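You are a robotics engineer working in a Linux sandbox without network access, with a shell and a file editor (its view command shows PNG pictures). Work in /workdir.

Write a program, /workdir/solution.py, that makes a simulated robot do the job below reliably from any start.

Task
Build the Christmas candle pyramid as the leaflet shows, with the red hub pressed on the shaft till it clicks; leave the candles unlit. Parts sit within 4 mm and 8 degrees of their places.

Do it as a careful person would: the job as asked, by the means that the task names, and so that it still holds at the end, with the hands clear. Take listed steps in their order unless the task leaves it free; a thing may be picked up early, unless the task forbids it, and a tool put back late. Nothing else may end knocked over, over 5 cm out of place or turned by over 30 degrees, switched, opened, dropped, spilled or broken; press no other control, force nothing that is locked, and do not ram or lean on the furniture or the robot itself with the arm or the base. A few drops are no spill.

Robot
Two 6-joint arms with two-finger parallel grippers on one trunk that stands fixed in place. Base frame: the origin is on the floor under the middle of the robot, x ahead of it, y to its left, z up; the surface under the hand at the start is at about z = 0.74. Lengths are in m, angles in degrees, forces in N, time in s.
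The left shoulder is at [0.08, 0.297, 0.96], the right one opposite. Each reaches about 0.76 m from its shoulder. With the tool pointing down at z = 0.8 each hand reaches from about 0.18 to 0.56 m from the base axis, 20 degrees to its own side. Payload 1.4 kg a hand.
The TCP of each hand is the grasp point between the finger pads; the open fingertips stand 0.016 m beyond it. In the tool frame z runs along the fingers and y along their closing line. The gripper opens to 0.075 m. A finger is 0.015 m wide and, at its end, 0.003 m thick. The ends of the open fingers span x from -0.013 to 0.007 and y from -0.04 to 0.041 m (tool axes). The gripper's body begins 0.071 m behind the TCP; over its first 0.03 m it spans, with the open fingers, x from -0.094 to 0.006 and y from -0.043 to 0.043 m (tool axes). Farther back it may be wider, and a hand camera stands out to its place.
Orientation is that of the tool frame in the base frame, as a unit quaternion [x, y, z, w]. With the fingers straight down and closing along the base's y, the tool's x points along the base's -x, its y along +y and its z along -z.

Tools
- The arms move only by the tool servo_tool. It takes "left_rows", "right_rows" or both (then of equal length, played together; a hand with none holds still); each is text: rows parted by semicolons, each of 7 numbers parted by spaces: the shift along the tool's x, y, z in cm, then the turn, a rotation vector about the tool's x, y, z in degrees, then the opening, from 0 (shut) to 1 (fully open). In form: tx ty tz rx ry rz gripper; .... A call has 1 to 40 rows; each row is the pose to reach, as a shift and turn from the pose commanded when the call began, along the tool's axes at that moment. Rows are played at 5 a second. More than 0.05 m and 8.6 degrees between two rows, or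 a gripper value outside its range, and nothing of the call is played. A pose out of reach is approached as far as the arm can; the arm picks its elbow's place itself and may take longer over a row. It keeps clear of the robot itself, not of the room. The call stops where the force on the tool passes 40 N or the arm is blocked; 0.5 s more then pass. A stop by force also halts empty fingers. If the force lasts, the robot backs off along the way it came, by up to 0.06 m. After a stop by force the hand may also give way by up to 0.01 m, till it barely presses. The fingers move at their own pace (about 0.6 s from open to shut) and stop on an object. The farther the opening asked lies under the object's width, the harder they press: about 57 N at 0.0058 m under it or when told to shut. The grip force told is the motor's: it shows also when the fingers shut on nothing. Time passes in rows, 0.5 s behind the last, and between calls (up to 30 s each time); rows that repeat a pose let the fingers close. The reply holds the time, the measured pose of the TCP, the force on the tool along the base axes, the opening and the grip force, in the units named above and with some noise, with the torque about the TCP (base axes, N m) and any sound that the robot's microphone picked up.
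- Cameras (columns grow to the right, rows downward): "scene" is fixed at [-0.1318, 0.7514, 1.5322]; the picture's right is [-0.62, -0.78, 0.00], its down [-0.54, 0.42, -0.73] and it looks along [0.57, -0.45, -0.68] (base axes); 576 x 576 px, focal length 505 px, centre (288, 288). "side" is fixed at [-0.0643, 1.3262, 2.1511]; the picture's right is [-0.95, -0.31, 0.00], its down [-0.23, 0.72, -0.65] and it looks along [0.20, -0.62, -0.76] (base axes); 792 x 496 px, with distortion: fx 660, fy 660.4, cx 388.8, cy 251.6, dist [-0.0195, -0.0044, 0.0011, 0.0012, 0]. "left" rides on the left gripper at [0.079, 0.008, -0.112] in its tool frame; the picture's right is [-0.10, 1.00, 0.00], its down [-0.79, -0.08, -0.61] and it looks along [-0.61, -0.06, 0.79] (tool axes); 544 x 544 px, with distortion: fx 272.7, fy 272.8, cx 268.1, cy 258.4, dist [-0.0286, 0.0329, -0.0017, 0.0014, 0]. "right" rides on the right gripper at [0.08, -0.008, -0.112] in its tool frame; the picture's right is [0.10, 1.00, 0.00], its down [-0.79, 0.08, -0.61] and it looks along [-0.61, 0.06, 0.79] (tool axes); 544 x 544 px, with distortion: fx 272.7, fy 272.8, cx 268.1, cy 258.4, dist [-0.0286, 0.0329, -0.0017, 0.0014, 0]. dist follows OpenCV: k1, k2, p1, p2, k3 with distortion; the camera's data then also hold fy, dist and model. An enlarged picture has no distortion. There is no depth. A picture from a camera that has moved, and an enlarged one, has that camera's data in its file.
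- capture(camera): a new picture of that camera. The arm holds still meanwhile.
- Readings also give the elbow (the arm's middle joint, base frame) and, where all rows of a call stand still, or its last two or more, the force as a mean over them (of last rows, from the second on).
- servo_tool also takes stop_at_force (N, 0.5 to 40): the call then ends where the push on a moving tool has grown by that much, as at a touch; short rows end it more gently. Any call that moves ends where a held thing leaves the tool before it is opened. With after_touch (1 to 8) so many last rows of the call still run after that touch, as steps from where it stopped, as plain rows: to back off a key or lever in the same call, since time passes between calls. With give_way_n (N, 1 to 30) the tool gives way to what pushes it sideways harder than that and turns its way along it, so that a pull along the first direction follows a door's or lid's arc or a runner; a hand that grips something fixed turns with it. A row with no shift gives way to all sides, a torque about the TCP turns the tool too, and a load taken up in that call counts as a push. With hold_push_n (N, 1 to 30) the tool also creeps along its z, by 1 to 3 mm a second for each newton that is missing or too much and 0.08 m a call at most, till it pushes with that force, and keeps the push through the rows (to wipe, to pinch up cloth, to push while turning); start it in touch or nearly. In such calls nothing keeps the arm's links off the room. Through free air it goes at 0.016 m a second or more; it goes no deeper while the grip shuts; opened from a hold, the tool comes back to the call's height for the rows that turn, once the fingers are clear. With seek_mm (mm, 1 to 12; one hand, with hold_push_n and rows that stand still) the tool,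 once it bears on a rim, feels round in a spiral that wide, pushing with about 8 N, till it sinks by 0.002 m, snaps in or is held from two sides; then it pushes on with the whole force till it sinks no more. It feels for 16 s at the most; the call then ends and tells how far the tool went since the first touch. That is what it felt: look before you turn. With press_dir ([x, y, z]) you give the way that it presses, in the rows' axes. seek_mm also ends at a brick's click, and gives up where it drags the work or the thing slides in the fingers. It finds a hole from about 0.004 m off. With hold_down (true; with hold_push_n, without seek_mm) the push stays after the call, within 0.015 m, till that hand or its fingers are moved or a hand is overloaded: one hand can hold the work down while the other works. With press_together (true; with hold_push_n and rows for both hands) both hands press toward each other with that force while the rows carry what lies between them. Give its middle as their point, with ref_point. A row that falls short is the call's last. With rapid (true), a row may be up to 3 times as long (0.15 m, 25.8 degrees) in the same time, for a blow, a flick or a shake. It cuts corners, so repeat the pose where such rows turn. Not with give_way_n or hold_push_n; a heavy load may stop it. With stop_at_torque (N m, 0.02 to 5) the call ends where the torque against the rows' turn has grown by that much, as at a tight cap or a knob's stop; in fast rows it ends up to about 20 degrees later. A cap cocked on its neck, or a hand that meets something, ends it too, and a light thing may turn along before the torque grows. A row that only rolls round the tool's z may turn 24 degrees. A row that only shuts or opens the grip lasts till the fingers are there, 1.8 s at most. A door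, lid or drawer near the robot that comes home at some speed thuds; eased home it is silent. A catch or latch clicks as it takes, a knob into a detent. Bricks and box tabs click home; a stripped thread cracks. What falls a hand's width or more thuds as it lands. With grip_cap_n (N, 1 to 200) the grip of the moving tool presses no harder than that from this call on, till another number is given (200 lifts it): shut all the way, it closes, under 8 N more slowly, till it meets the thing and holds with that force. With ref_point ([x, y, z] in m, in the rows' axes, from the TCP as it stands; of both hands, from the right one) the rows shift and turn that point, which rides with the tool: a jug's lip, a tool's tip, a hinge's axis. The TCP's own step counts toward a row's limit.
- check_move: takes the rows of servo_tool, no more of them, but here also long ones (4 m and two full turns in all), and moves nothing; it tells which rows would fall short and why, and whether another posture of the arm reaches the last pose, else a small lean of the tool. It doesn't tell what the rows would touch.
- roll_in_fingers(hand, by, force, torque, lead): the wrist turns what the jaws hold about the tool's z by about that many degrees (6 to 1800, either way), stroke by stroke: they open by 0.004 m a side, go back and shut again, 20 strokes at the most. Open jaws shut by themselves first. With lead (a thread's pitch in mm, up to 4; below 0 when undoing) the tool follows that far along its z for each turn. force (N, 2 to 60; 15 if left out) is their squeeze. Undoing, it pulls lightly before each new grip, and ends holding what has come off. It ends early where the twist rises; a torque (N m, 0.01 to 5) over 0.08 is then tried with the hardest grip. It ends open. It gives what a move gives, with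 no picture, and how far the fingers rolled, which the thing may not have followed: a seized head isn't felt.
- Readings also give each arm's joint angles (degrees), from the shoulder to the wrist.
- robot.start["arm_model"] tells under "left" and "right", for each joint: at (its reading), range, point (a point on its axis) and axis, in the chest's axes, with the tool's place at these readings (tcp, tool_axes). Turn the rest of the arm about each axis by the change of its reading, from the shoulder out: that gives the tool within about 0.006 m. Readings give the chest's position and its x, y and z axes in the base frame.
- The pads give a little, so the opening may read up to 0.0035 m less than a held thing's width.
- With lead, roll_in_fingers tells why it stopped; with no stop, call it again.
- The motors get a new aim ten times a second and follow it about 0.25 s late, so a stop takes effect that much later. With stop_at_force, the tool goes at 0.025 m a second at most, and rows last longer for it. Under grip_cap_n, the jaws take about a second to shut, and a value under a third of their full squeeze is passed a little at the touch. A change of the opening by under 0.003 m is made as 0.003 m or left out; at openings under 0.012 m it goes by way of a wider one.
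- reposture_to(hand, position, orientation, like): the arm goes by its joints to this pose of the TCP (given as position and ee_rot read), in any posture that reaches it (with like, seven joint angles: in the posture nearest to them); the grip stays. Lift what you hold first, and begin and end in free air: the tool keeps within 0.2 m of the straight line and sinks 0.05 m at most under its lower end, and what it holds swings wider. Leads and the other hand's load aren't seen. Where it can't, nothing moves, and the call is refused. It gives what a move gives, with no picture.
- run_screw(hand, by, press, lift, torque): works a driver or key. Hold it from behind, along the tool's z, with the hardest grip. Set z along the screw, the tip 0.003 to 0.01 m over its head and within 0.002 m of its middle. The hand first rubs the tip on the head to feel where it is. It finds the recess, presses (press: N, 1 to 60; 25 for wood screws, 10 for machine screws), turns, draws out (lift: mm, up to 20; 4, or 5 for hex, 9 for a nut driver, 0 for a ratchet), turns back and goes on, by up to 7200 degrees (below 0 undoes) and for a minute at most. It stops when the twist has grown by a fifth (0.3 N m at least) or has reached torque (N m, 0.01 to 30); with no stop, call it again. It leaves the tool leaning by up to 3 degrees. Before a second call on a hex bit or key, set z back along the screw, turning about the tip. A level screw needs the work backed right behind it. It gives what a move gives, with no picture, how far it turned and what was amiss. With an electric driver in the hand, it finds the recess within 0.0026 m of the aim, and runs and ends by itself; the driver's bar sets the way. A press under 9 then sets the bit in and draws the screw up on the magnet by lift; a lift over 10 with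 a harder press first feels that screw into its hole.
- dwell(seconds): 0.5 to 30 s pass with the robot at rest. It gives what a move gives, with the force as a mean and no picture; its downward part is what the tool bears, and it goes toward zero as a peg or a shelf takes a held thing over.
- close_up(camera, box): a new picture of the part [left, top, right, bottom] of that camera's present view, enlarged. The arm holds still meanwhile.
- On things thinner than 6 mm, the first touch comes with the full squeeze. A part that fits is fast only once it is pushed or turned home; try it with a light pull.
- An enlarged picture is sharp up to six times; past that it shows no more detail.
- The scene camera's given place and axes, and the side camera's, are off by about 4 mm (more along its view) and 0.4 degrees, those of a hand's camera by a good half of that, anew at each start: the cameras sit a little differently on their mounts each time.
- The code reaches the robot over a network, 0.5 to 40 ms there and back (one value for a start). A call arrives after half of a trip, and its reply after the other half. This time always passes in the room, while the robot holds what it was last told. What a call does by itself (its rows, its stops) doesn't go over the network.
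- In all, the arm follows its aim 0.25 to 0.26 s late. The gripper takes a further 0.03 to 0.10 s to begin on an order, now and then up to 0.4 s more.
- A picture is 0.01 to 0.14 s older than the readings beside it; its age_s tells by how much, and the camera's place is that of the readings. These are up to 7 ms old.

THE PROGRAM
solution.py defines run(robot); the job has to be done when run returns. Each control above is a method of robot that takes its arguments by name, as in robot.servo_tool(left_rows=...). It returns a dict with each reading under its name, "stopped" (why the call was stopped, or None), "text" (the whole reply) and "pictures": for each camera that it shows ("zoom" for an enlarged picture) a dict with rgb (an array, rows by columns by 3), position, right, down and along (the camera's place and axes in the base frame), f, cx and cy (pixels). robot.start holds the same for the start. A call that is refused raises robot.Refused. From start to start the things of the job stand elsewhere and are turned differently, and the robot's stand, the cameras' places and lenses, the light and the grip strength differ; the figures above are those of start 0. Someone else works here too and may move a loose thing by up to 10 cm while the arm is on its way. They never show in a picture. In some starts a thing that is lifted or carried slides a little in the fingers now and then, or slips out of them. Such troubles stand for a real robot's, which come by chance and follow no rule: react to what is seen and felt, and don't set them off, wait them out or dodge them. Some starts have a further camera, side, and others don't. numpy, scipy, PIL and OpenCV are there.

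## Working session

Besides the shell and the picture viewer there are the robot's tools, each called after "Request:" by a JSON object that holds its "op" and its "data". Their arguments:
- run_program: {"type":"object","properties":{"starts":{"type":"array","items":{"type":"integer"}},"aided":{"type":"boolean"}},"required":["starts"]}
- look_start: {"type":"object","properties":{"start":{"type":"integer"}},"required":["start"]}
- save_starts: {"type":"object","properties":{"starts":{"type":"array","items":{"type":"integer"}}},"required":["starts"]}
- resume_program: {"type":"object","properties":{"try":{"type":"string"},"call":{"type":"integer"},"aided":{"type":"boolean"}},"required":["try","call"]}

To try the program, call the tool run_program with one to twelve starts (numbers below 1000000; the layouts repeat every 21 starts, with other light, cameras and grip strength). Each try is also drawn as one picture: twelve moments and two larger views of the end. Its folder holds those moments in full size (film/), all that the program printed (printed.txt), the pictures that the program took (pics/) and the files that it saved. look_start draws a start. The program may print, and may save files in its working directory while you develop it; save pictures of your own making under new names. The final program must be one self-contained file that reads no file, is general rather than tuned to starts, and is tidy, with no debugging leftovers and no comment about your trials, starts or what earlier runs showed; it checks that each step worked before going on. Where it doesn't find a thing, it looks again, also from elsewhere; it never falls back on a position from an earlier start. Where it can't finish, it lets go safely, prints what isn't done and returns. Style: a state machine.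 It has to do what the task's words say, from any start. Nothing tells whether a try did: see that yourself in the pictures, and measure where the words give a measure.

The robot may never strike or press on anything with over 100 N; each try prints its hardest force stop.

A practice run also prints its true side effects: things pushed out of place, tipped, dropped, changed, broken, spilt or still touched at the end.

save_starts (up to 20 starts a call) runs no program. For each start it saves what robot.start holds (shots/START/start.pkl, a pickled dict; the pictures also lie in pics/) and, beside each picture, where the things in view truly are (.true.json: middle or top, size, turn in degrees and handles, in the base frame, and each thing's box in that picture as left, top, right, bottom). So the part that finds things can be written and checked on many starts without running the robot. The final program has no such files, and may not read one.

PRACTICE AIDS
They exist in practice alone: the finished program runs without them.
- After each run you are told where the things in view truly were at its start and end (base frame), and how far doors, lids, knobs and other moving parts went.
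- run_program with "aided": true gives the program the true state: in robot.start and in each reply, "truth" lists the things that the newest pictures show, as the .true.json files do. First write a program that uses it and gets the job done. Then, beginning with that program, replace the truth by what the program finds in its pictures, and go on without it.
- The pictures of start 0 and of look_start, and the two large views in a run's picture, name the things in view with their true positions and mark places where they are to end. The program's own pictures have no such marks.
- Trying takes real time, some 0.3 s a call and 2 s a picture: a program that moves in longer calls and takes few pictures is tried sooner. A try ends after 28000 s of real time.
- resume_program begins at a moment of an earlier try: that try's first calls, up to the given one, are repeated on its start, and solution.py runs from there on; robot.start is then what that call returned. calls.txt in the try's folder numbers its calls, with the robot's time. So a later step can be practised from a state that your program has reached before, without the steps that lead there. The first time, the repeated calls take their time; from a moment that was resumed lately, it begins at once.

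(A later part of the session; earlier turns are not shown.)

```bash
cd /workdir; cat src/a_geo* src/c_parts*
```

```text
import collections
import contextlib
import functools
import itertools
import math
import operator
import time

import cv2
import numpy as np
import scipy.fft
from scipy.spatial.transform import Rotation

cv2.setNumThreads(1)

# ---------------------------------------------------------------------------------------------
# Geometry. Poses are 4x4 matrices, lengths are in metres, angles in radians.
# ---------------------------------------------------------------------------------------------

MM = 0.001
DEG = math.pi / 180
EX, EY, EZ = np.eye(3)


def vec(*values):
    return np.array(values, float)


def norm(v):
    return np.linalg.norm(v, axis=-1)


def unit(v):
    return v / np.maximum(norm(v), 1e-12)[..., None]


def wrap(angle, period=2 * math.pi):
    return (angle + period / 2) % period - period / 2


def rot(rotvec):
    return cv2.Rodrigues(np.asarray(rotvec, float))[0]


def rotvec(matrix):
    return Rotation.from_matrix(matrix).as_rotvec()


def rot_about(axis, angle):
    """Rotation matrices about the x, y or z axis (0, 1, 2), for any array of angles."""
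    angle = np.asarray(angle, float)
    i, j = (axis + 1) % 3, (axis + 2) % 3
    out = np.zeros(angle.shape + (3, 3))
    out[..., axis, axis] = 1
    out[..., i, i] = out[..., j, j] = np.cos(angle)
    out[..., j, i] = np.sin(angle)
    out[..., i, j] = -np.sin(angle)
    return out


def rx(angle):
    return rot_about(0, angle)


def ry(angle):
    return rot_about(1, angle)


def rz(angle):
    return rot_about(2, angle)


def rot_between(a, b):
    """The shortest rotation that takes the unit vector a to the unit vector b."""
    axis = np.cross(a, b)
    if norm(axis) < 1e-9 and a @ b < 0:
        axis = np.cross(a, EX if abs(a[0]) < 0.9 else EY) * 1e-9
    return rot(unit(axis) * math.atan2(norm(axis), a @ b))


def pose(position=(0, 0, 0), rotation=None):
    position = np.asarray(position, float)
    rotation = np.eye(3) if rotation is None else rotation
    out = np.zeros(np.broadcast_shapes(position.shape[:-1], rotation.shape[:-2]) + (4, 4))
    out[..., :3, :3] = rotation
    out[..., :3, 3] = position
    out[..., 3, 3] = 1
    return out


def inv(T):
    back = np.swapaxes(T[..., :3, :3], -1, -2)
    return pose(-(back @ T[..., :3, 3:])[..., 0], back)


def apply(T, points):
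    """Points (n, 3) or one point, carried by one pose or by an array of poses."""
    points = np.asarray(points, float)
    if points.ndim == 1:
        return T[..., :3, :3] @ points + T[..., :3, 3]
    return points @ np.swapaxes(T[..., :3, :3], -1, -2) + T[..., None, :3, 3]


def shifted(T, shift):
    return pose(shift) @ T


def turned(T, rotation, centre):
    return pose(centre - rotation @ centre, rotation) @ T


def nudged(T, step):
    """The pose shifted by step[:3] and turned about its own origin by step[3:], in the outer axes."""
    return pose(T[:3, 3] + step[:3], rot(step[3:]) @ T[:3, :3])


def gap(A, B):
    """The step that takes pose A to pose B."""
    return np.concatenate([B[:3, 3] - A[:3, 3], rotvec(B[:3, :3] @ A[:3, :3].T)])


def yaw_of(T):
    return math.atan2(T[1, 0] - T[0, 1], T[0, 0] + T[1, 1])


def polar(radius, angle, z=0.0):
    return vec(radius * math.cos(angle), radius * math.sin(angle), z)


# ---------------------------------------------------------------------------------------------
# Arm kinematics. The six angles are swing, shoulder, elbow, wrist pitch, wrist yaw and roll,
# all zero with the upper arm upright, the forearm ahead and the fingers pointing down.
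# ---------------------------------------------------------------------------------------------

SHOULDER_AHEAD = 0.02
UPPER_ARM = 0.264
FOREARM = vec(0.245, 0, 0.06)
WRIST_DROP = 0.074
WRIST_TO_TCP = vec(0.044, 0, 0.1663)
FINGERS_DOWN = np.diag([-1.0, 1.0, -1.0])
JOINT_LOW = vec(-148, -88, -88, -178, -88, -118) * DEG
JOINT_HIGH = vec(148, 118, 85, -2, 88, 118) * DEG


def arm_frames(root, q):
    """The joints' places (..., 6, 3), their axes (..., 6, 3) and the tool's pose."""
    q = np.asarray(q, float)
    swing = rz(q[..., 0])
    upper = swing @ ry(q[..., 1])
    fore = upper @ ry(q[..., 2])
    pitch = fore @ ry(q[..., 3])
    yaw = pitch @ rx(q[..., 4])
    tool = yaw @ rz(q[..., 5]) @ FINGERS_DOWN
    shoulder = root + swing[..., 0] * SHOULDER_AHEAD
    elbow = shoulder + upper[..., 2] * UPPER_ARM
    knuckle = elbow + fore @ FOREARM
    wrist = knuckle - pitch[..., 2] * WRIST_DROP
    points = np.stack([root + 0 * wrist, shoulder, elbow, knuckle, wrist, wrist], -2)
    axes = np.stack([swing[..., 2]] + [swing[..., 1]] * 3 + [pitch[..., 0], yaw[..., 2]], -2)
    return points, axes, pose(wrist + tool @ WRIST_TO_TCP, tool)


def arm_angles(root, T):
    """Joint angles for tool poses, and the room left to the nearest limit (below 0: out of reach)."""
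    wrist = T[..., :3, 3] - T[..., :3, :3] @ WRIST_TO_TCP - root
    swing = np.arctan2(wrist[..., 1], wrist[..., 0])
    M = rz(-swing) @ T[..., :3, :3] @ FINGERS_DOWN
    pitch = np.arctan2(M[..., 0, 2], M[..., 2, 2])
    yaw = -np.arcsin(np.clip(M[..., 1, 2], -1, 1))
    roll = np.arctan2(M[..., 1, 0], M[..., 1, 1])
    ahead = norm(wrist[..., :2]) - SHOULDER_AHEAD + WRIST_DROP * np.sin(pitch)
    up = wrist[..., 2] + WRIST_DROP * np.cos(pitch)
    fore = norm(FOREARM)
    cosine = (ahead ** 2 + up ** 2 - UPPER_ARM ** 2 - fore ** 2) / (2 * UPPER_ARM * fore)
    bend = np.arccos(np.clip(cosine, -1, 1))
    shoulder = np.arctan2(ahead, up) - np.arctan2(fore * np.sin(bend), UPPER_ARM + fore * np.cos(bend))
    elbow = bend - math.atan2(FOREARM[0], FOREARM[2])
    q = np.stack([swing, shoulder, elbow, wrap(pitch - shoulder - elbow + math.pi / 2) - math.pi / 2,
                  yaw, roll], -1)
    room = np.minimum(q - JOINT_LOW, JOINT_HIGH - q).min(-1)
    return q, np.minimum(room, (0.97 - cosine) * 2)


def tool_axes(heading, lean, spin=0.0):
    """Fingers down with the camera behind, leaned toward the heading and spun about their own axis."""
    return rz(heading) @ ry(-np.asarray(lean)) @ rz(spin) @ FINGERS_DOWN


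# ---------------------------------------------------------------------------------------------
# The kit. The world frame is the tray's: origin on its top, x away from the robot, y to the left.
# ---------------------------------------------------------------------------------------------

TABLE_EDGE = -265 * MM


def tray_shape():
    """The board with its racks for pillars, candles, figures and paddles."""
    s = Shape(2.5, 4.5).box(-212, 129.6, -380, 380, -9, 0, TRAY, foot=False)
    s.box(-102, -74, -290, -124, 0, 12, TRAY).box(-176, -148, -215, -39, 0, 12, TRAY).box(-178, -146, -16, 128, 0, 10, TRAY)
    for y in (0, 56, 112):
        s.disc((-162, y), 3.5, 10, HOLE, TRAY)
    for x in (-140.1, -4.1):
        s.box(x - 12.9, x + 12.7, 153, 337, 0, 20, TRAY).box(x + 44.2, x + 49.8, 153, 337, 0, 19.8, TRAY)
        for y in (170, 245, 320):
            s.mark(rectangle(x - 6.1, x + 6.1, y - 3.9, y + 3.9), 20, HOLE, TRAY)
    return s.done()


def base_shape():
    s = Shape(1.5, 5).prism(ring(102.7 / math.cos(math.pi / 8), 8, math.pi / 8), 0, 18, TEAK)
    for centre in ring(73.5, 4, math.pi / 4):
        s.disc(centre, 4.6, 18, HOLE, TEAK)
    for centre in ring(85, 4):
        s.disc(centre, 7.4, 18, HOLE, BRASS).disc(centre, 15, 18, BRASS, TEAK)
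    return s.disc((0, 0), 4.2, 18, HOLE, BRASS).disc((0, 0), 8, 18, BRASS, TEAK).done(4)


def cross_shape():
    s = Shape()
    for k in range(2):
        s.prism(rectangle(-85.2, 85.2, -10.7, 10.7, 5.5), 0, 9, TEAK, pose(rotation=rz((k + 0.5) * math.pi / 2)))
    for centre in ring(73.5, 4, math.pi / 4):
        s.disc(centre, 5, 9, HOLE, TEAK)
    s.lathe([(17, 0), (17, 9), (13.7, 11.5), (13.7, 22.5), (12.2, 24)], TEAK)
    return s.disc((0, 0), 4.9, 24, HOLE, TEAK).done(4)


def turntable_shape():
    s = Shape().lathe([(55.9, 13.9), (55.9, 23.05)], WHITE, creases=(1,))
    s.lathe([(2.5, 0), (3.7, 2), (3.7, 13.9)], PINE)
    s.lathe([(4, 23.05), (4, 163), (3, 164), (2.5, 164), (2.5, 177.6), (1.3, 180)], PINE)
    for centre in ring(35, 3, math.pi):
        s.disc(centre, 3.4, 23.05, HOLE, WHITE)
    return s.done(3)


def hub_shape():
    s = Shape().lathe([(27, 0), (28.9, 2), (28.9, 20)], RED, creases=(2,))
    s.lathe([(7, 20), (5, 24), (8, 31), (6.2, 36.6), (4.2, 38)], RED)
    for k in range(6):
        s.mark(rectangle(13.2, 24.8, -3.7, 3.7) @ rz(k * math.pi / 3)[:2, :2].T, 20, HOLE, RED)
    return s.done(6)


def pillar_shape():
    half = [(8, 10), (8, 24.3), (5.6, 28.5), (7.6, 33.3), (5.6, 38.5), (7.5, 48.5)]
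    return Shape().lathe([(2.6, 0), (4, 1.8), (4, 10)] + half + [(r, 136 - z) for r, z in half[::-1]]
                         + [(4, 126), (4, 135), (2.5, 137)], PINE).done()


def candle_shape():
    return Shape().lathe([(5.8, 0), (7, 1.5), (7, 66), (1.3, 74)], RED).done()


def tree_shape():
    s = Shape().lathe([(1.8, 0), (3, 1.2), (3, 7), (9, 7), (9, 10), (4.5, 10), (4.5, 15)], PINE)
    return s.lathe([(15, 15), (15, 23.6), (10.5, 28), (12, 28), (12, 36.7), (7.7, 41), (9, 41), (9, 49.7), (5, 54),
                    (6, 54), (0.7, 67)], GREEN).done()


def snowman_shape():
    """It faces along x."""
    s = Shape().lathe([(1.8, 0), (3, 1.2), (3, 7)], PINE)
    s.lathe([(8.6, 7), (11.9, 10.8), (13.7, 15), (14, 19.2), (13.2, 23.5), (11, 27.7), (8.6, 30.2)], WHITE)
    s.lathe([(9.2, 30.2), (9.2, 32.6)], RED).lathe([(8, 32.6), (9.5, 35.4), (10, 38.4), (9.4, 41.7), (7.6, 45)], WHITE)
    for radius, angle, z in ((14.6, 0, 19), (13.5, 0, 24.5), (10, 21, 42), (10, -21, 42)):
        s.spot(polar(radius, angle * DEG, z), HOLE)
    for radius in (11, 12, 13, 14):
        s.spot(vec(radius, 0, 38.5), ORANGE)
    return s.lathe([(11, 45), (11, 47.4), (7, 47.4), (7, 59)], BLACK).done()


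def paddle_shape():
    """Origin at the middle of the tenon's end; x along the stem, z up."""
    along = pose((0, 0, 0), vec((0, 0, 1), (1, 0, 0), (0, 1, 0)))
    s = Shape().prism(rectangle(-5, 5, 13, 23.7, 0.7), -5.1, 56.7, PINE, along, sharp=False)
    s.box(-5.1, 5.1, -3.1, 3.1, 0, 13, PINE, sharp=False)
    half = vec((52.3, 9), (96, 21.8), (99.5, 21.4), (102.4, 19.4), (106.8, 12.8), (110.7, 4.7))
    s.prism(np.vstack([half * (1, -1), half[::-1]]), -1, 1, PINE, pose((0, 0, 18.3), rx(30.5 * DEG)), sharp=False)
    return s.done()


def finger_shape(side):
    """The finger on the tool's +y or -y side, measured from its pad."""
    s = Shape(1.5)
    cuts = [with_z(rectangle(back, 6, *sorted((side * inner, side * outer))), z) for z, back, inner, outer in
            ((14.5, -6.4, 0, 2.7), (-12, -30, 0.9, 7.1), (-50, -64, 2.7, 23.2), (-63.5, -97, 2.7, 24.5))]
    for upper, lower in zip(cuts, cuts[1:]):
        s.loft(lower, upper, BLACK, sharp=False, foot=False, lid=upper is cuts[0])
    s.box(-97, 7, *sorted((side * -8, side * 25)), -72, -63.5)
    return s.done()


def palm_shape():
    """The gripper's body and motor."""
    s = Shape(grain=7).box(-95, 7, -44, 44, -92, -64).box(-95, -70, -16, 16, -112, -92)
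    return s.prism(ring(30, 12, 0, (-44, 0)), -196, -92).done()


def camera_shape():
    """The hand camera on its stalk, in the tool's axes but from the lens."""
    s = Shape().box(-98, 0, -6, 6, -18, -6)
    return s.box(-12, 12, -14, 14, -26, -3, frame=pose(rotation=ry(-38 * DEG))).done()
```

```bash
cd /workdir; cat src/f_arm* src/h_world*
```

```text
# ---------------------------------------------------------------------------------------------
# An arm. Its readings are off by some millimetres and degrees, so a Kalman filter learns from
# the hand camera where it stands, and each joint's offset, sag and play.
# ---------------------------------------------------------------------------------------------

FULL_OPENING = 75 * MM
KIT_GUESS = vec(0.53, 0.11, 0.749)
STAND, OFFSET, SAG, PLAY, STRAY, DRIFT = (slice(a, b) for a, b in
                                          ((0, 6), (6, 12), (12, 18), (18, 24), (24, 30), (30, 33)))
ARM_DOUBT = np.concatenate([vec(20, 20, 6) * MM, vec(0.6, 0.8, 2.5) * DEG, vec(0.5, 1.5, 1.5, 2.5, 2.5, 2.5) * DEG,
                            vec(0, 0.15, 0.2, 0.8, 1.0, 0.5) * DEG, vec(0.07, 0.02, 0.02, 0.04, 0.06, 0.06) * DEG,
                            vec(0.06, 0.05, 0.08, 0.12, 0.15, 0.15) * DEG, vec(0.6, 0.6, 0.6) * MM])
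SLACK = vec(0.13, 0.1, 0.1, 0.1, 0.1, 0.1) * DEG
STIFFNESS = vec(120, 120, 120, 11, 11, 11)
FRICTION_LAG = vec(0.03, 0.03, 0.1, 0.25, 0.18, 0.18) * DEG
LINK_RADII = vec(42, 45, 48, 42, 40, 40, 40, 46, 41) * MM


class Blocked(Exception):
    """A move ended before its goal."""


class Stopped(Blocked):
    """The robot has ended a move, and has given both arms new aims that it doesn't tell."""


class NoWay(Blocked):
    """A move was not begun, as it would not have been safe."""


def link_balls(root, q):
    """Centres of the balls of LINK_RADII that cover the arm from its shoulder to its wrist."""
    points, axes, _ = arm_frames(root, q)
    shoulder, elbow, knuckle, wrist = (points[..., k, :] for k in (1, 2, 3, 4))
    fore = rz(q[..., 0]) @ ry(q[..., 1] + q[..., 2])
    return np.stack([(shoulder + elbow) / 2, (shoulder + 3 * elbow) / 4, elbow]
                    + [elbow + fore @ (FOREARM * (share, 0, 0.95)) for share in (0.2, 0.4, 0.6, 0.8)]
                    + [knuckle, wrist + axes[..., 4, :] * 0.068], -2)


class Arm:
    def __init__(self, robot, side):
        self.robot, self.side = robot, side
        self.root = vec(0.06, 0.3 if side == 'left' else -0.3, 0.96)
        self.anchor = pose(self.root - KIT_GUESS)
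        self.state, self.covariance = np.zeros(len(ARM_DOUBT)), np.diag(ARM_DOUBT ** 2)
        self.state[PLAY][0] = SLACK[0]
        self.command = self.read_pose(robot.start)
        self.reading = arm_angles(self.root, self.command)[0]
        self.play = np.zeros(6)
        self.mount = inv(self.command) @ camera_pose(robot.start['pictures'][side])
        self.lens = robot.start['pictures'][side]
        self.hand = Frame(pose(), None, palm_shape())
        self.camera = Frame(self.mount, self.hand)
        self.stalk = Frame(pose(self.mount[:3, 3]), self.hand, camera_shape())
        self.fingers = [Frame(pose(), self.hand, finger_shape(sign)) for sign in (1, -1)]
        for frame in self.solids():
            frame.blur = 1.5 * MM
        self.grip, self.held, self.gain, self.strain, self.droop, self.clicks = 1.0, None, None, 0.0, np.zeros(3), 0
        self.take_in(robot.start)

    def solids(self):
        return [self.hand, self.stalk] + self.fingers

    def load(self):
        return self.held and (self.held.shape, self.held.local)

    def read_pose(self, reply):
        return pose(reply[self.side + '_position'], Rotation.from_quat(reply[self.side + '_ee_rot']).as_matrix())

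    # ----- from readings to the world and back

    def footing(self, state=None):
        state = self.state if state is None else state
        return shifted(nudged(self.anchor, state[STAND]), state[DRIFT])

    @property
    def stand(self):
        """The robot's base frame."""
        return self.footing() @ pose(-self.root)

    def errors(self, q, play, state):
        points, axes, T = arm_frames(np.zeros(3), q)
        weights = ((points[..., 2, :], 4, 1), (points[..., 3, :], 7, 2), (apply(T, (-0.035, 0, -0.11)), 9, 5))
        torque = sum((np.cross(at[..., None, :] - points, -EZ * weight) * axes).sum(-1) * (np.arange(6) <= last)
                     for at, weight, last in weights)
        return state[OFFSET] + state[STRAY] + state[SAG] * torque - state[PLAY] * play

    def true_pose(self, state):
        q = self.reading + self.errors(self.reading, self.play, state)
        return self.footing(state) @ arm_frames(np.zeros(3), q)[2]

    def angles(self, T):
        """The true joint angles for hand poses, and the room that is left to the joints' limits."""
        q, room = arm_angles(np.zeros(3), inv(self.footing()) @ T)
        told = q - self.state[OFFSET]
        return q, np.minimum(room, np.minimum(told - JOINT_LOW, JOINT_HIGH - told).min(-1))

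    def pose_at(self, q):
        return self.footing() @ arm_frames(np.zeros(3), q)[2]

    def balls_at(self, q):
        return apply(self.footing(), link_balls(np.zeros(3), q))

    @property
    def q(self):
        return self.angles(self.hand.T)[0]

    def moved_to(self, reading):
        step = reading - self.reading
        self.reading, self.play = reading, np.clip(self.play + step / SLACK, -1, 1)
        keep = np.ones(len(self.state))
        keep[STRAY] = np.exp(-np.abs(step) / (4 * DEG) - norm(step) / (40 * DEG))
        keep[DRIFT] = math.exp(-norm(step) / (25 * DEG))
        self.state = self.state * keep
        self.covariance = self.covariance * np.outer(keep, keep) + np.diag((1 - keep ** 2) * ARM_DOUBT ** 2)
        self.hand.local = self.true_pose(self.state)

    def take_in(self, reply):
        self.moved_to(arm_angles(self.root, self.read_pose(reply))[0])
        self.width = reply[self.side + '_gripper_width']
        self.force = self.stand[:3, :3] @ reply[self.side + '_contact_force']
        for finger, sign in zip(self.fingers, (1, -1)):
            finger.local = pose((0, sign * self.width / 2, 0))

    def doubt(self):
        """The covariance of the hand's pose. Under strain the arm bends by more than it reads."""
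        self.expected = self.true_pose(self.state)
        self.slopes = np.column_stack([gap(self.expected, self.true_pose(self.state + step)) / 1e-5
                                       for step in np.eye(len(self.state)) * 1e-5])
        self.before = self.slopes @ self.covariance @ self.slopes.T + spread(0.15, 0.03) + spread(3, 0.6) * self.strain ** 2
        return self.before

    def forget(self):
        """The tray is loose, and a knock may have shifted it."""
        self.covariance[STAND, STAND] += spread((4, 4, 0), (0, 0, 0.6))

    def learn(self, covariance):
        """Takes in a fit that began with doubt() and has left the hand with this covariance."""
        gain = self.covariance @ self.slopes.T @ np.linalg.inv(self.before)
        self.state = self.state + gain @ gap(self.expected, self.hand.local)
        self.covariance = self.covariance - gain @ (self.before - covariance) @ gain.T

    # ----- moving

    def send(self, readings):
        """Plays poses, given as the joint readings that they should bring, in calls of 40 rows."""
        poses = arm_frames(self.root, np.array(readings))[2]
        for first in range(0, len(poses), 40):
            part = poses[first:first + 40]
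            steps = inv(self.command) @ part
            rows = np.column_stack([steps[:, :3, 3] * 100, rotvec(steps[:, :3, :3]) / DEG, np.full(len(steps), self.grip)])
            text = ';'.join(' '.join('%.4f' % value for value in row) for row in rows)
            reply = self.robot.servo_tool(**{self.side + '_rows': text})
            self.command = part[-1]
            self.take_in(reply)
            self.clicks += any(sound in str(reply.get('heard')) for sound in ('snap', 'click'))
            if reply.get('heard'): log('   SOUND', reply['heard'])  # dev
            if reply['stopped'] or 'out of reach' in reply['text']:
                raise Stopped(reply['stopped'] or 'the arm has fallen short')

    def settle(self):
        """Gives the arm a known aim: the pose that it reads."""
        reply = self.robot.dwell(seconds=0.5)
        position, orientation, like = (list(map(float, reply[self.side + name])) for name in ('_position', '_ee_rot', '_joint angles'))
        with contextlib.suppress(self.robot.Refused):
            after = self.robot.reposture_to(hand=self.side, position=position, orientation=orientation, like=like)
            log('   settle', self.side, gap(self.command, self.read_pose(reply)) / vec(MM, MM, MM, DEG, DEG, DEG), gap(self.read_pose(reply), self.read_pose(after)) / vec(MM, MM, MM, DEG, DEG, DEG), after['time_s'] - reply['time_s'], after['stopped'])
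            self.command = self.read_pose(reply)
            self.take_in(after)

    def aim(self):
        return arm_angles(self.root, self.command)[0]

    def lead(self, q, force):
        """How far the joints have to be told beyond a posture for the hand to push with a force there."""
        points, axes, T = arm_frames(np.zeros(3), q)
        return (axes * np.cross(T[:3, 3] - points, self.footing()[:3, :3].T @ force)).sum(1) / STIFFNESS

    def follow(self, waypoints, speeds, force=np.zeros(3)):
        """Goes through true joint angles, each at its speed in metres a row, leading the friction."""
        readings, last, play = [self.aim()], self.q, self.play
        for q, speed in zip(waypoints, np.broadcast_to(speeds, len(waypoints))):
            play = np.clip(play + (q - last) / SLACK, -1, 1)
            self.due = q - self.errors(q, play, self.state)
            goal = self.due + FRICTION_LAG * play + self.lead(q, force)
            start, last = readings[-1], q
            for count in range(1, 400):
                stretch = start + (goal - start) * np.linspace(0, 1, count + 1)[:, None]
                poses = arm_frames(self.root, stretch)[2]
                steps = inv(poses[:-1]) @ poses[1:]
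                if max(norm(steps[:, :3, 3]).max() / speed, norm(rotvec(steps[:, :3, :3])).max() / (7.5 * DEG)) <= 1:
                    break
            readings += list(stretch[1:])
        self.send(readings[1:])

    def shortfall(self):
        """By its own readings, how far the hand has stopped from where it was last sent."""
        now, due = self.pose_at(np.array([self.reading, self.due]))
        return due[:3, 3] - now[:3, 3]

    def line(self, T, start=None):
        """Joint angles along the straight way to a pose."""
        start = self.hand.T if start is None else start
        step = gap(start, T)
        count = 1 + int(max(norm(step[:3]) / (20 * MM), norm(step[3:]) / (7 * DEG)))
        q, room = self.angles(np.array([nudged(start, step * (k + 1) / count) for k in range(count)]))
        if room.min() < -0.03:
            raise NoWay('out of reach')
        return q

    def glide(self, T, speed):
        self.follow(self.line(T), speed)

    def creep(self, poses, push=0.0):
        """Goes slowly through poses that lie close together, allowing for the droop, and pushes down."""
        q, room = self.angles(shifted(np.array(poses), self.droop))
        if room.min() < -0.03:
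            raise NoWay('out of reach')
        self.follow(q, 4 * MM, -EZ * push)

    def hover(self, T):
        """Creeps to a pose in free air and learns how far the soft joints let the hand droop there."""
        self.creep(self.pose_at(self.line(T)))
        self.droop = np.clip(self.droop + 0.45 * (self.shortfall() - self.droop), -2.5 * MM, 2.5 * MM)

        self.grip = float(np.clip(opening / FULL_OPENING, 0, 1))
        self.send([self.aim()] * 2)

    # ----- pictures

    def snap(self, spot=None, radius=None):
        """A picture from the hand, or an enlarged one of what lies within radius of a spot."""
        if spot is None:
            picture = self.robot.capture(camera=self.side)['pictures'][self.side]
        else:
            whole = View(self.lens, self.camera)
            pixel, depth = whole.pixels(spot)
            half = int(np.clip(radius * whole.focal[0] / depth, whole.size[0] / 12 + 1, whole.size.min() / 2 - 1))
            left, top = (int(v) for v in np.clip(whole.distorted(pixel) - half, 0, whole.size - 2 * half))
            box = [left, top, left + 2 * half, top + 2 * half]
            picture = self.robot.close_up(camera=self.side, box=box)['pictures']['zoom']
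        self.moved_to(arm_angles(self.root, camera_pose(picture) @ inv(self.mount))[0])
        return View(picture, self.camera, self.gain)


# ---------------------------------------------------------------------------------------------
# The parts: how each may be held, and what is known of where it is.
# ---------------------------------------------------------------------------------------------

SPIN = 10 * DEG
SIGHT = ry(-16 * DEG) @ EZ
TILTS = np.concatenate([np.arange(-165, 0, 15), np.arange(0, 60, 6), np.arange(60, 181, 15)]) * DEG
HOLDERS = {'turntable': [(45, -319, 1)], 'cross': [(45, -192, 0)],
           'pillar': [(-88, -138 - 46 * k, 2) for k in range(4)], 'candle': [(-162, -55 - 48 * k, 0) for k in range(4)],
           'paddle': [(x, y, 7.5) for x in (-140, -4) for y in (170, 245, 320)]}
WHOLE_KIT = vec(-0.33, -0.41), vec(0.14, 0.48)
STATIONS = {'left': [((-0.05, 0.03), (0, 0), 0), ((-0.19, 0.12), (0, 0.2), -0.6), ((-0.18, 0.32), (0, -0.1), 0.6),
                     ((0.02, 0.28), (0.2, 0), 0), ((-0.08, 0.2), (0.5, 0), 0), ((-0.2, 0.25), (0, 0.5), -1.2),
                     ((-0.19, -0.05), (0, -0.2), 0)],
            'right': [((-0.19, -0.3), (0, 0), 0), ((-0.17, -0.1), (0, 0), 0.6), ((0, -0.12), (0.3, 0), 0),
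                      ((0, -0.3), (0.2, 0), -0.6), ((-0.14, -0.22), (0.4, 0.3), 0)]}


class Kind:
    """count: how many the kit has. rolls: the turns about x at which it may rest.
    period: the turn about z that leaves it as good as before. A hold is a spot, its width, how far it lies beyond
    the TCP, a turn of the closing line about x, and how much less it is liked than the best. In mm and degrees."""

    def __init__(self, name, shape, count, rolls, period, holds):
        self.name, self.shape, self.count, self.holds = name, shape, count, holds
        self.rolls, self.period = vec(*rolls) * DEG, period * DEG
        self.tries = 80 if name in ('snowman', 'paddle') else 12 * count + 12
        self.round = self.period < 1.5 * SPIN
        self.spins = pose(rotation=rz(np.arange(1 if shape.flat else 36) * SPIN))
        self.likes = self.spins[::round(self.period / SPIN)]

    def prepare(self, arm):
        """Lists the poses of the hand, in the part's frame, in which only the pads meet the part."""
        grasps = []
        for (spot, width, depth, roll, cost), tilt in itertools.product(self.holds, TILTS):
            for flip in (0, math.pi) if self.shape.flat else (0,):
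                axes = rx(roll * DEG) @ tool_axes(0, tilt, flip)
                G = self.spins @ pose(vec(*spot) * MM - axes @ vec(-2.5 - 0.2 * (9 - depth), 0, depth) * MM, axes)
                points = apply(inv(G[:9:2]), self.shape.skin)
                if min(hand_distance(arm, points, (width + extra) * MM).min() for extra in (4, 12)) > 0.5 * MM:
< truncated lines 290-314 >
..., 6, 0), (31, 16, 9, 0.5), (11, 57.8, 7, 3))),
        Kind('cross', cross_shape(), 1, [0, 0, 170], 90, along((18, 27.4, 9, 0), (20, 27.4, 9, 0.5), (21, 27.4, 10, 1))),
        Kind('turntable', turntable_shape(), 1, [0, 0, 12, 109], 10,
             along((140, 8, 3, 0), (100, 8, 3, 0), (65, 8, 3, 0), (170, 5, 6, 3))),
        Kind('snowman', snowman_shape(), 1, [0, 94], 360, along((44, 22, 7, 0), (19, 28, 7, 1))),
        Kind('paddle', paddle_shape(), 6, np.arange(5, 360, 15), 360, stem))}


class Thing(Frame):
    """A part. Its covariance is in its parent's axes. For the snowman, facing gathers what tells its spin."""

    def __init__(self, kind):
        super().__init__(pose(), None, kind.shape)
        self.kind, self.seat, self.known, self.failures = kind, None, False, 0
        self.covariance, self.facing = spread(1.5, 1.5), np.zeros(len(SPINS))

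    def attach(self, parent, covariance):
        super().attach(parent)
        self.covariance = covariance

    def unseat(self):
        self.attach(None, spread(1.5, 1.5))
        self.seat = None

    def lose(self):
        self.unseat()
        self.known, self.facing = False, 0 * self.facing


class Seat:
    """A place of the leaflet, in the frame of the part that carries it, how far a part sinks into it,
    how much of that it may be short when it is let go, and how far above the mouth its way down begins."""

    def __init__(self, carrier, local, depth, slack=1.5, rise=15):
        self.carrier, self.local, self.depth, self.slack, self.rise = carrier, local, depth * MM, slack * MM, rise * MM

    @property
    def T(self):
        return self.carrier.T @ self.local

    def goal(self, thing):
        """The thing's pose in the seat that needs the least turn from its present one."""
        yaw, period = yaw_of(inv(self.T) @ thing.T), thing.kind.period
        return self.T @ pose(rotation=rz(yaw if thing.kind.round else round(yaw / period) * period))

    def miss(self, thing):
        return gap(thing.T, self.goal(thing))

    def takes(self, thing):
        """Whether the thing sits in the seat, well within what the leaflet allows."""
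        miss = self.miss(thing)
        return norm(miss[:2]) < 3 * MM and abs(miss[2]) < self.slack + 1.2 * MM and norm(miss[3:]) < 6.5 * DEG


class World:
    def __init__(self, robot):
        self.kinds = make_kinds()
        self.tray = Frame(pose(), None, tray_shape())
        self.arms = [Arm(robot, 'left'), Arm(robot, 'right')]
        self.parts = [Thing(kind) for kind in self.kinds.values() for _ in range(kind.count)]
        self.unseen = Frame(pose(), None, Shape(grain=12).box(-120, 130, -390, 0, 180, 185).done())
        self.rng = np.random.default_rng(0)
        for kind in self.kinds.values():
            kind.prepare(self.arms[0])

    @property
    def things(self):
        return [part for part in self.parts if part.known]

    def named(self, name):
        return [part for part in self.parts if part.kind.name == name]

    def other(self, arm):
        return self.arms[arm is self.arms[0]]

    def holder(self, thing):
        return next((arm for arm in self.arms if arm.held is thing), None)

    def riders(self, carrier):
        return [thing for thing in self.things if carrier in thing.chain()]

    def hands(self):
        return [solid for arm in self.arms for solid in arm.solids()]

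    def loads(self):
        return [arm.held for arm in self.arms if arm.held]

    def solids(self):
        return [self.tray] + self.things + self.hands()

    def space(self, arm, skip=(), alone=False):
        """Till the tall turntable has been found, the hands stay above it wherever it may be."""
        skip = list(skip) + self.riders(arm.hand) + (self.riders(self.other(arm).hand) if alone else [])
        return Space(arm, [self.tray] + [thing for thing in self.things if thing not in skip]
                     + [self.unseen] * (not self.things), None if alone else self.other(arm))

    # ----- looking

    def match(self, arms, views, loose, reaches):
        """Fits the hands by the tray, and the loose things (each with how far it may have moved) with them.
        Nothing is changed till the fit is accepted."""
        free = {arm.hand: arm.doubt() for arm in arms} | {thing: thing.covariance + noise for thing, noise in loose.items()}
        before = [frame.local for frame in free]
        fit = Fit(views, [self.tray] + list(loose), self.solids(), free, reaches)
        fit.arms, fit.views, fit.poses = arms, views, [frame.local for frame in free]
        for frame, local in zip(free, before):
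            frame.local = local
        return fit

    def accept(self, fit):
        for frame, local in zip(fit.free, fit.poses):
            frame.local = local
        for arm in fit.arms:
            arm.learn(fit.spread(arm.hand))
        for thing in fit.free[len(fit.arms):]:
            thing.covariance = fit.spread(thing)

    def look(self, arms, spot, radius, reaches):
        """A whole and an enlarged picture from each arm. Returns them and whether they showed where the hands are."""
        fit = self.match(arms, [arm.snap() for arm in arms] + [arm.snap(spot, radius) for arm in arms], {}, reaches)
        if fit.support()[0] > 0.45:
            self.accept(fit)
        return fit.views, fit.support()[0] > 0.45

    def locate(self, arm):
        """Finds the tray in one picture without a close guess. Returns whether it did."""
        view, best = arm.snap(), (0.62, None)
        view.gain = None
        Fit([view], arm.fingers, arm.solids(), {arm.camera: spread(2.5, 0.2)}, (6, 3, 1.5))
        arm.stalk.local = pose(arm.camera.local[:3, 3])
        for camera in camera_guesses(view, [self.tray]):
            arm.hand.local = camera @ inv(arm.camera.local)
            share, count = Fit([view], [self.tray], self.solids(), {arm.hand: spread(15, 2)}, (12, 8, 5, 2.5)).support()
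            if count > 150 and share > best[0]:
                best = share, arm.hand.local
        found = best[1]
        if found is not None:
            arm.anchor = shifted(arm.anchor, (found - arm.true_pose(arm.state))[:3, 3] * (1, 1, 0))
            arm.doubt()
            arm.hand.local = found
            arm.learn(spread(3, 0.5))
            arm.gain = view.balance(self.tray)
            self.accept(self.match([arm], [view], {}, (5, 2.5, 1.5)))
        arm.moved_to(arm.reading)
        return found is not None

    def find_tray(self, arm):
        self.park(self.other(arm))
        for x, y in itertools.product((-0.13, -0.19, -0.07), (0, -0.07, 0.07)):
            self.travel(arm, self.vantage(arm, vec(x, y + (0.08 if arm.side == 'left' else -0.15), 0), 0.42, vec(0.3, 0, -1)))
            if self.locate(arm):
                return
        raise Blocked('the tray is not in sight')

    def tour(self, arm, stations, distance):
        """Views from above each station: a spot, the slant of the sight and the hand's spin."""
        views = []
        self.park(self.other(arm))
        for spot, slant, spin in stations:
            with contextlib.suppress(NoWay):
                self.travel(arm, self.vantage(arm, vec(*spot, 0), distance, vec(*slant, -1), spin))
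                taken, sure = self.look([arm], vec(*spot, 0), distance / 2, (14, 7, 3.5, 1.5))
                views += [view.keep(self.hands() + self.loads()) for view in taken if sure]
        return views

    def confirm(self, thing, T, views, unseen):
        """Whether the views show the thing at about this pose, which it then takes. Where they hardly show
        that place at all, the answer is unseen."""
        frame = Frame(T, None, thing.shape)
        solids = [self.tray] + [other for other in self.things if other is not thing]
        refine(frame, best_views(views, frame, 6), solids, 2, (6, 4, 3), not thing.known)
        share, count = frame.seen
        log('   confirm', thing.kind.name, '%.2f/%d' % frame.seen, gap(T, frame.T) / vec(MM, MM, MM, DEG, DEG, DEG))
        if count < 50:
            return unseen
        if share > 0.55:
            self.adopt(thing, frame.T, thing.parent)
        return share > 0.55

    def find_turn(self, rotor, views):
        """The rotor spins at a touch. Finds its turn by all that rides on it."""
        riders, start, best = self.riders(rotor), rotor.local, (0, rotor.local)
        views = best_views(views, rotor, 4)
        for k in range(36):
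            rotor.local = start @ pose(rotation=rz(k * SPIN))
            fit = Fit(views, riders, [self.tray] + self.things, {rotor: spread(0.3, (0.1, 0.1, 5))}, (9, 4))
            share = np.mean([share for share, count in map(fit.support, riders) if count > 20] or [0]) + 0.05 * (k == 0)
            best = max(best, (share, rotor.local), key=operator.itemgetter(0))
            if k == 0 and share > 0.75:
                break
        rotor.local = best[1]
        log('   rotor', '%.2f' % best[0], yaw_of(inv(start) @ rotor.local) / DEG)

    def find(self, views, low, high):
        """Looks in a box for the parts that aren't known, first in the tray's holders."""
        hints = [(self.kinds[name], pose(vec(*spot) * MM)) for name in HOLDERS for spot in HOLDERS[name]]
        evidence = Evidence([view for view in views if view.dist is not None], low, high)
        for thing in self.things:
            evidence.explain(thing)
        for kind in self.kinds.values():
            missing = [part for part in self.named(kind.name) if not part.known]
            if missing:
                solids = [thing for thing in self.things if not any(part in thing.chain() for part in missing)]
                guesses = [(1, T) for hint, T in hints if hint is kind] + evidence.guesses(kind.shape, kind.rolls, self.rng)
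                for part, frame in zip(missing, detect(kind, len(missing), views, guesses, [self.tray] + solids)):
                    self.adopt(part, frame.T)
                    evidence.explain(part)
                    log('   found', kind.name, '%.2f' % frame.share, part.T[:3, 3] * 1000, 'tilt %.0f yaw %.0f' % (math.acos(min(1, part.T[2, 2])) / DEG, yaw_of(part.T) / DEG))

    def adopt(self, part, T, parent=None):
        """Of the poses that look alike, takes the one nearest to the last. The base lies flat on the tray."""
        likes = T @ pose(rotation=rz(np.arange(part.shape.symmetry) * 2 * math.pi / part.shape.symmetry))
        T = min(likes, key=lambda like: norm(gap(part.T, like)[3:]))
        part.known, part.parent, part.local = True, None, T
        part.attach(parent, spread(1.5, 1.5))
        if not part.kind.holds:
            part.local, part.covariance = pose(T[:3, 3] * (1, 1, 0), rz(yaw_of(T))), spread((1.5, 1.5, 0.1), (0.05, 0.05, 1))

    # ----- going places

    def travel(self, arm, q, opening=None):
        """Takes the arm, with what it holds, to a posture by a free way."""
        way = self.space(arm).way(arm.q, q, max(arm.width, opening or 0), arm.load())
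        if way is None:
            raise NoWay('no free way')
        if opening is not None:
            arm.grip = opening / FULL_OPENING
        arm.droop = np.zeros(3)
        arm.follow([q for q in way for _ in range(2)][:-1], 30 * MM)

    def first_free(self, arm, q, margin, wish=None):
        space = self.space(arm)
        for some in np.array_split(q, 1 + len(q) // 12):
            for posture in some[space.clearance(some, arm.width, arm.load()) > margin]:
                if wish is None or wish(posture):
                    return posture
        raise NoWay('no free place for the hand')

    def park(self, arm):
        """Takes the arm out of the other's way."""
        side = np.sign(arm.root[1])
        q, room = arm.angles(arm.stand @ pose([(0.24, side * y, z) for z in (1.02, 1.06) for y in (0.38, 0.33, 0.28, 0.24, 0.2)],
                                              tool_axes(0, 8 * DEG)))
        q = self.first_free(arm, q[room > 0], 15 * MM)
        if np.abs(q - arm.q).max() > 10 * DEG:
            self.travel(arm, q)

    def outlooks(self, arm, spot, distance):
        """Postures in which the hand's camera sees a spot above the fingers, their sights, spins and costs."""
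        bearing = math.atan2(*(spot - arm.footing()[:3, 3])[1::-1])
        headings, leans, spins, stretch = (grid.ravel() for grid in np.meshgrid(
            bearing + np.arange(-60, 61, 20) * DEG, np.arange(-20, 71, 10) * DEG, np.arange(-90, 91, 30) * DEG, (1, 1.25, 1.6)))
        axes = tool_axes(headings, leans, spins)
        sight = axes @ SIGHT
        q, room = arm.angles(pose(spot - sight * distance * stretch[:, None] - axes @ arm.camera.local[:3, 3], axes))
        cost = stretch + 0.1 * np.abs(q[:, 4]) + 0.02 / np.maximum(room, 1e-3)
        return [column[room > 0.05] for column in (q, sight, spins, cost)]

    def vantage(self, arm, spot, distance, toward=-EZ, spin=0.0):
        """A free posture from which the hand's camera sees a spot, looking about that way."""
        q, sight, spins, cost = self.outlooks(arm, spot, distance)
        return self.first_free(arm, q[np.argsort(cost + norm(sight - unit(toward)) + 0.2 * np.abs(spins - spin))[:240]], 15 * MM)

    def go_to_see(self, spot, distance, toward):
        """Brings the free hand that can best look that way at a spot there, and returns its arm."""
        def cost(arm):
            _, sight, _, costs = self.outlooks(arm, spot, distance)
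            return (costs + norm(sight - unit(toward))).min(initial=9)

        arm = min((arm for arm in self.arms if not arm.held), key=cost)
        if not self.other(arm).held:
            self.park(self.other(arm))
        self.travel(arm, self.vantage(arm, spot, distance, toward))
        return arm

    def watch(self, worker, points, skip):
        """Brings the other hand's camera to see some points across the worker's line of sight. Returns the arms that see."""
        arm, spot = self.other(worker), points.mean(0)
        q, sight, spins, cost = self.outlooks(arm, spot, 0.27)
        across = np.abs(sight @ unit(spot - worker.camera.T[:3, 3]))
        solids = [solid for solid in self.things + worker.solids() if solid not in skip]

        def clear_view(posture):
            eye = apply(arm.pose_at(posture), arm.camera.local[:3, 3])
            rays = eye + (points - eye) * np.linspace(0, 1, 20)[:, None, None]
            hidden = (norm(rays[..., None, :] - worker.balls_at(worker.q)) < LINK_RADII).any((0, 2))
            for solid in solids:
                back = inv(solid.T)
                hidden |= solid.shape.hides(apply(back, eye), apply(back, points), 0.5 * MM)
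            return hidden.mean() < 0.25

        try:
            order = np.argsort(0.6 * cost + 2 * across ** 2 + np.abs(sight[:, 2] + 0.6) + 0.05 * np.abs(spins))
            self.travel(arm, self.first_free(arm, q[order[:400]], 16 * MM, clear_view))
        except NoWay:
            return [worker]
        return [worker, arm]
```

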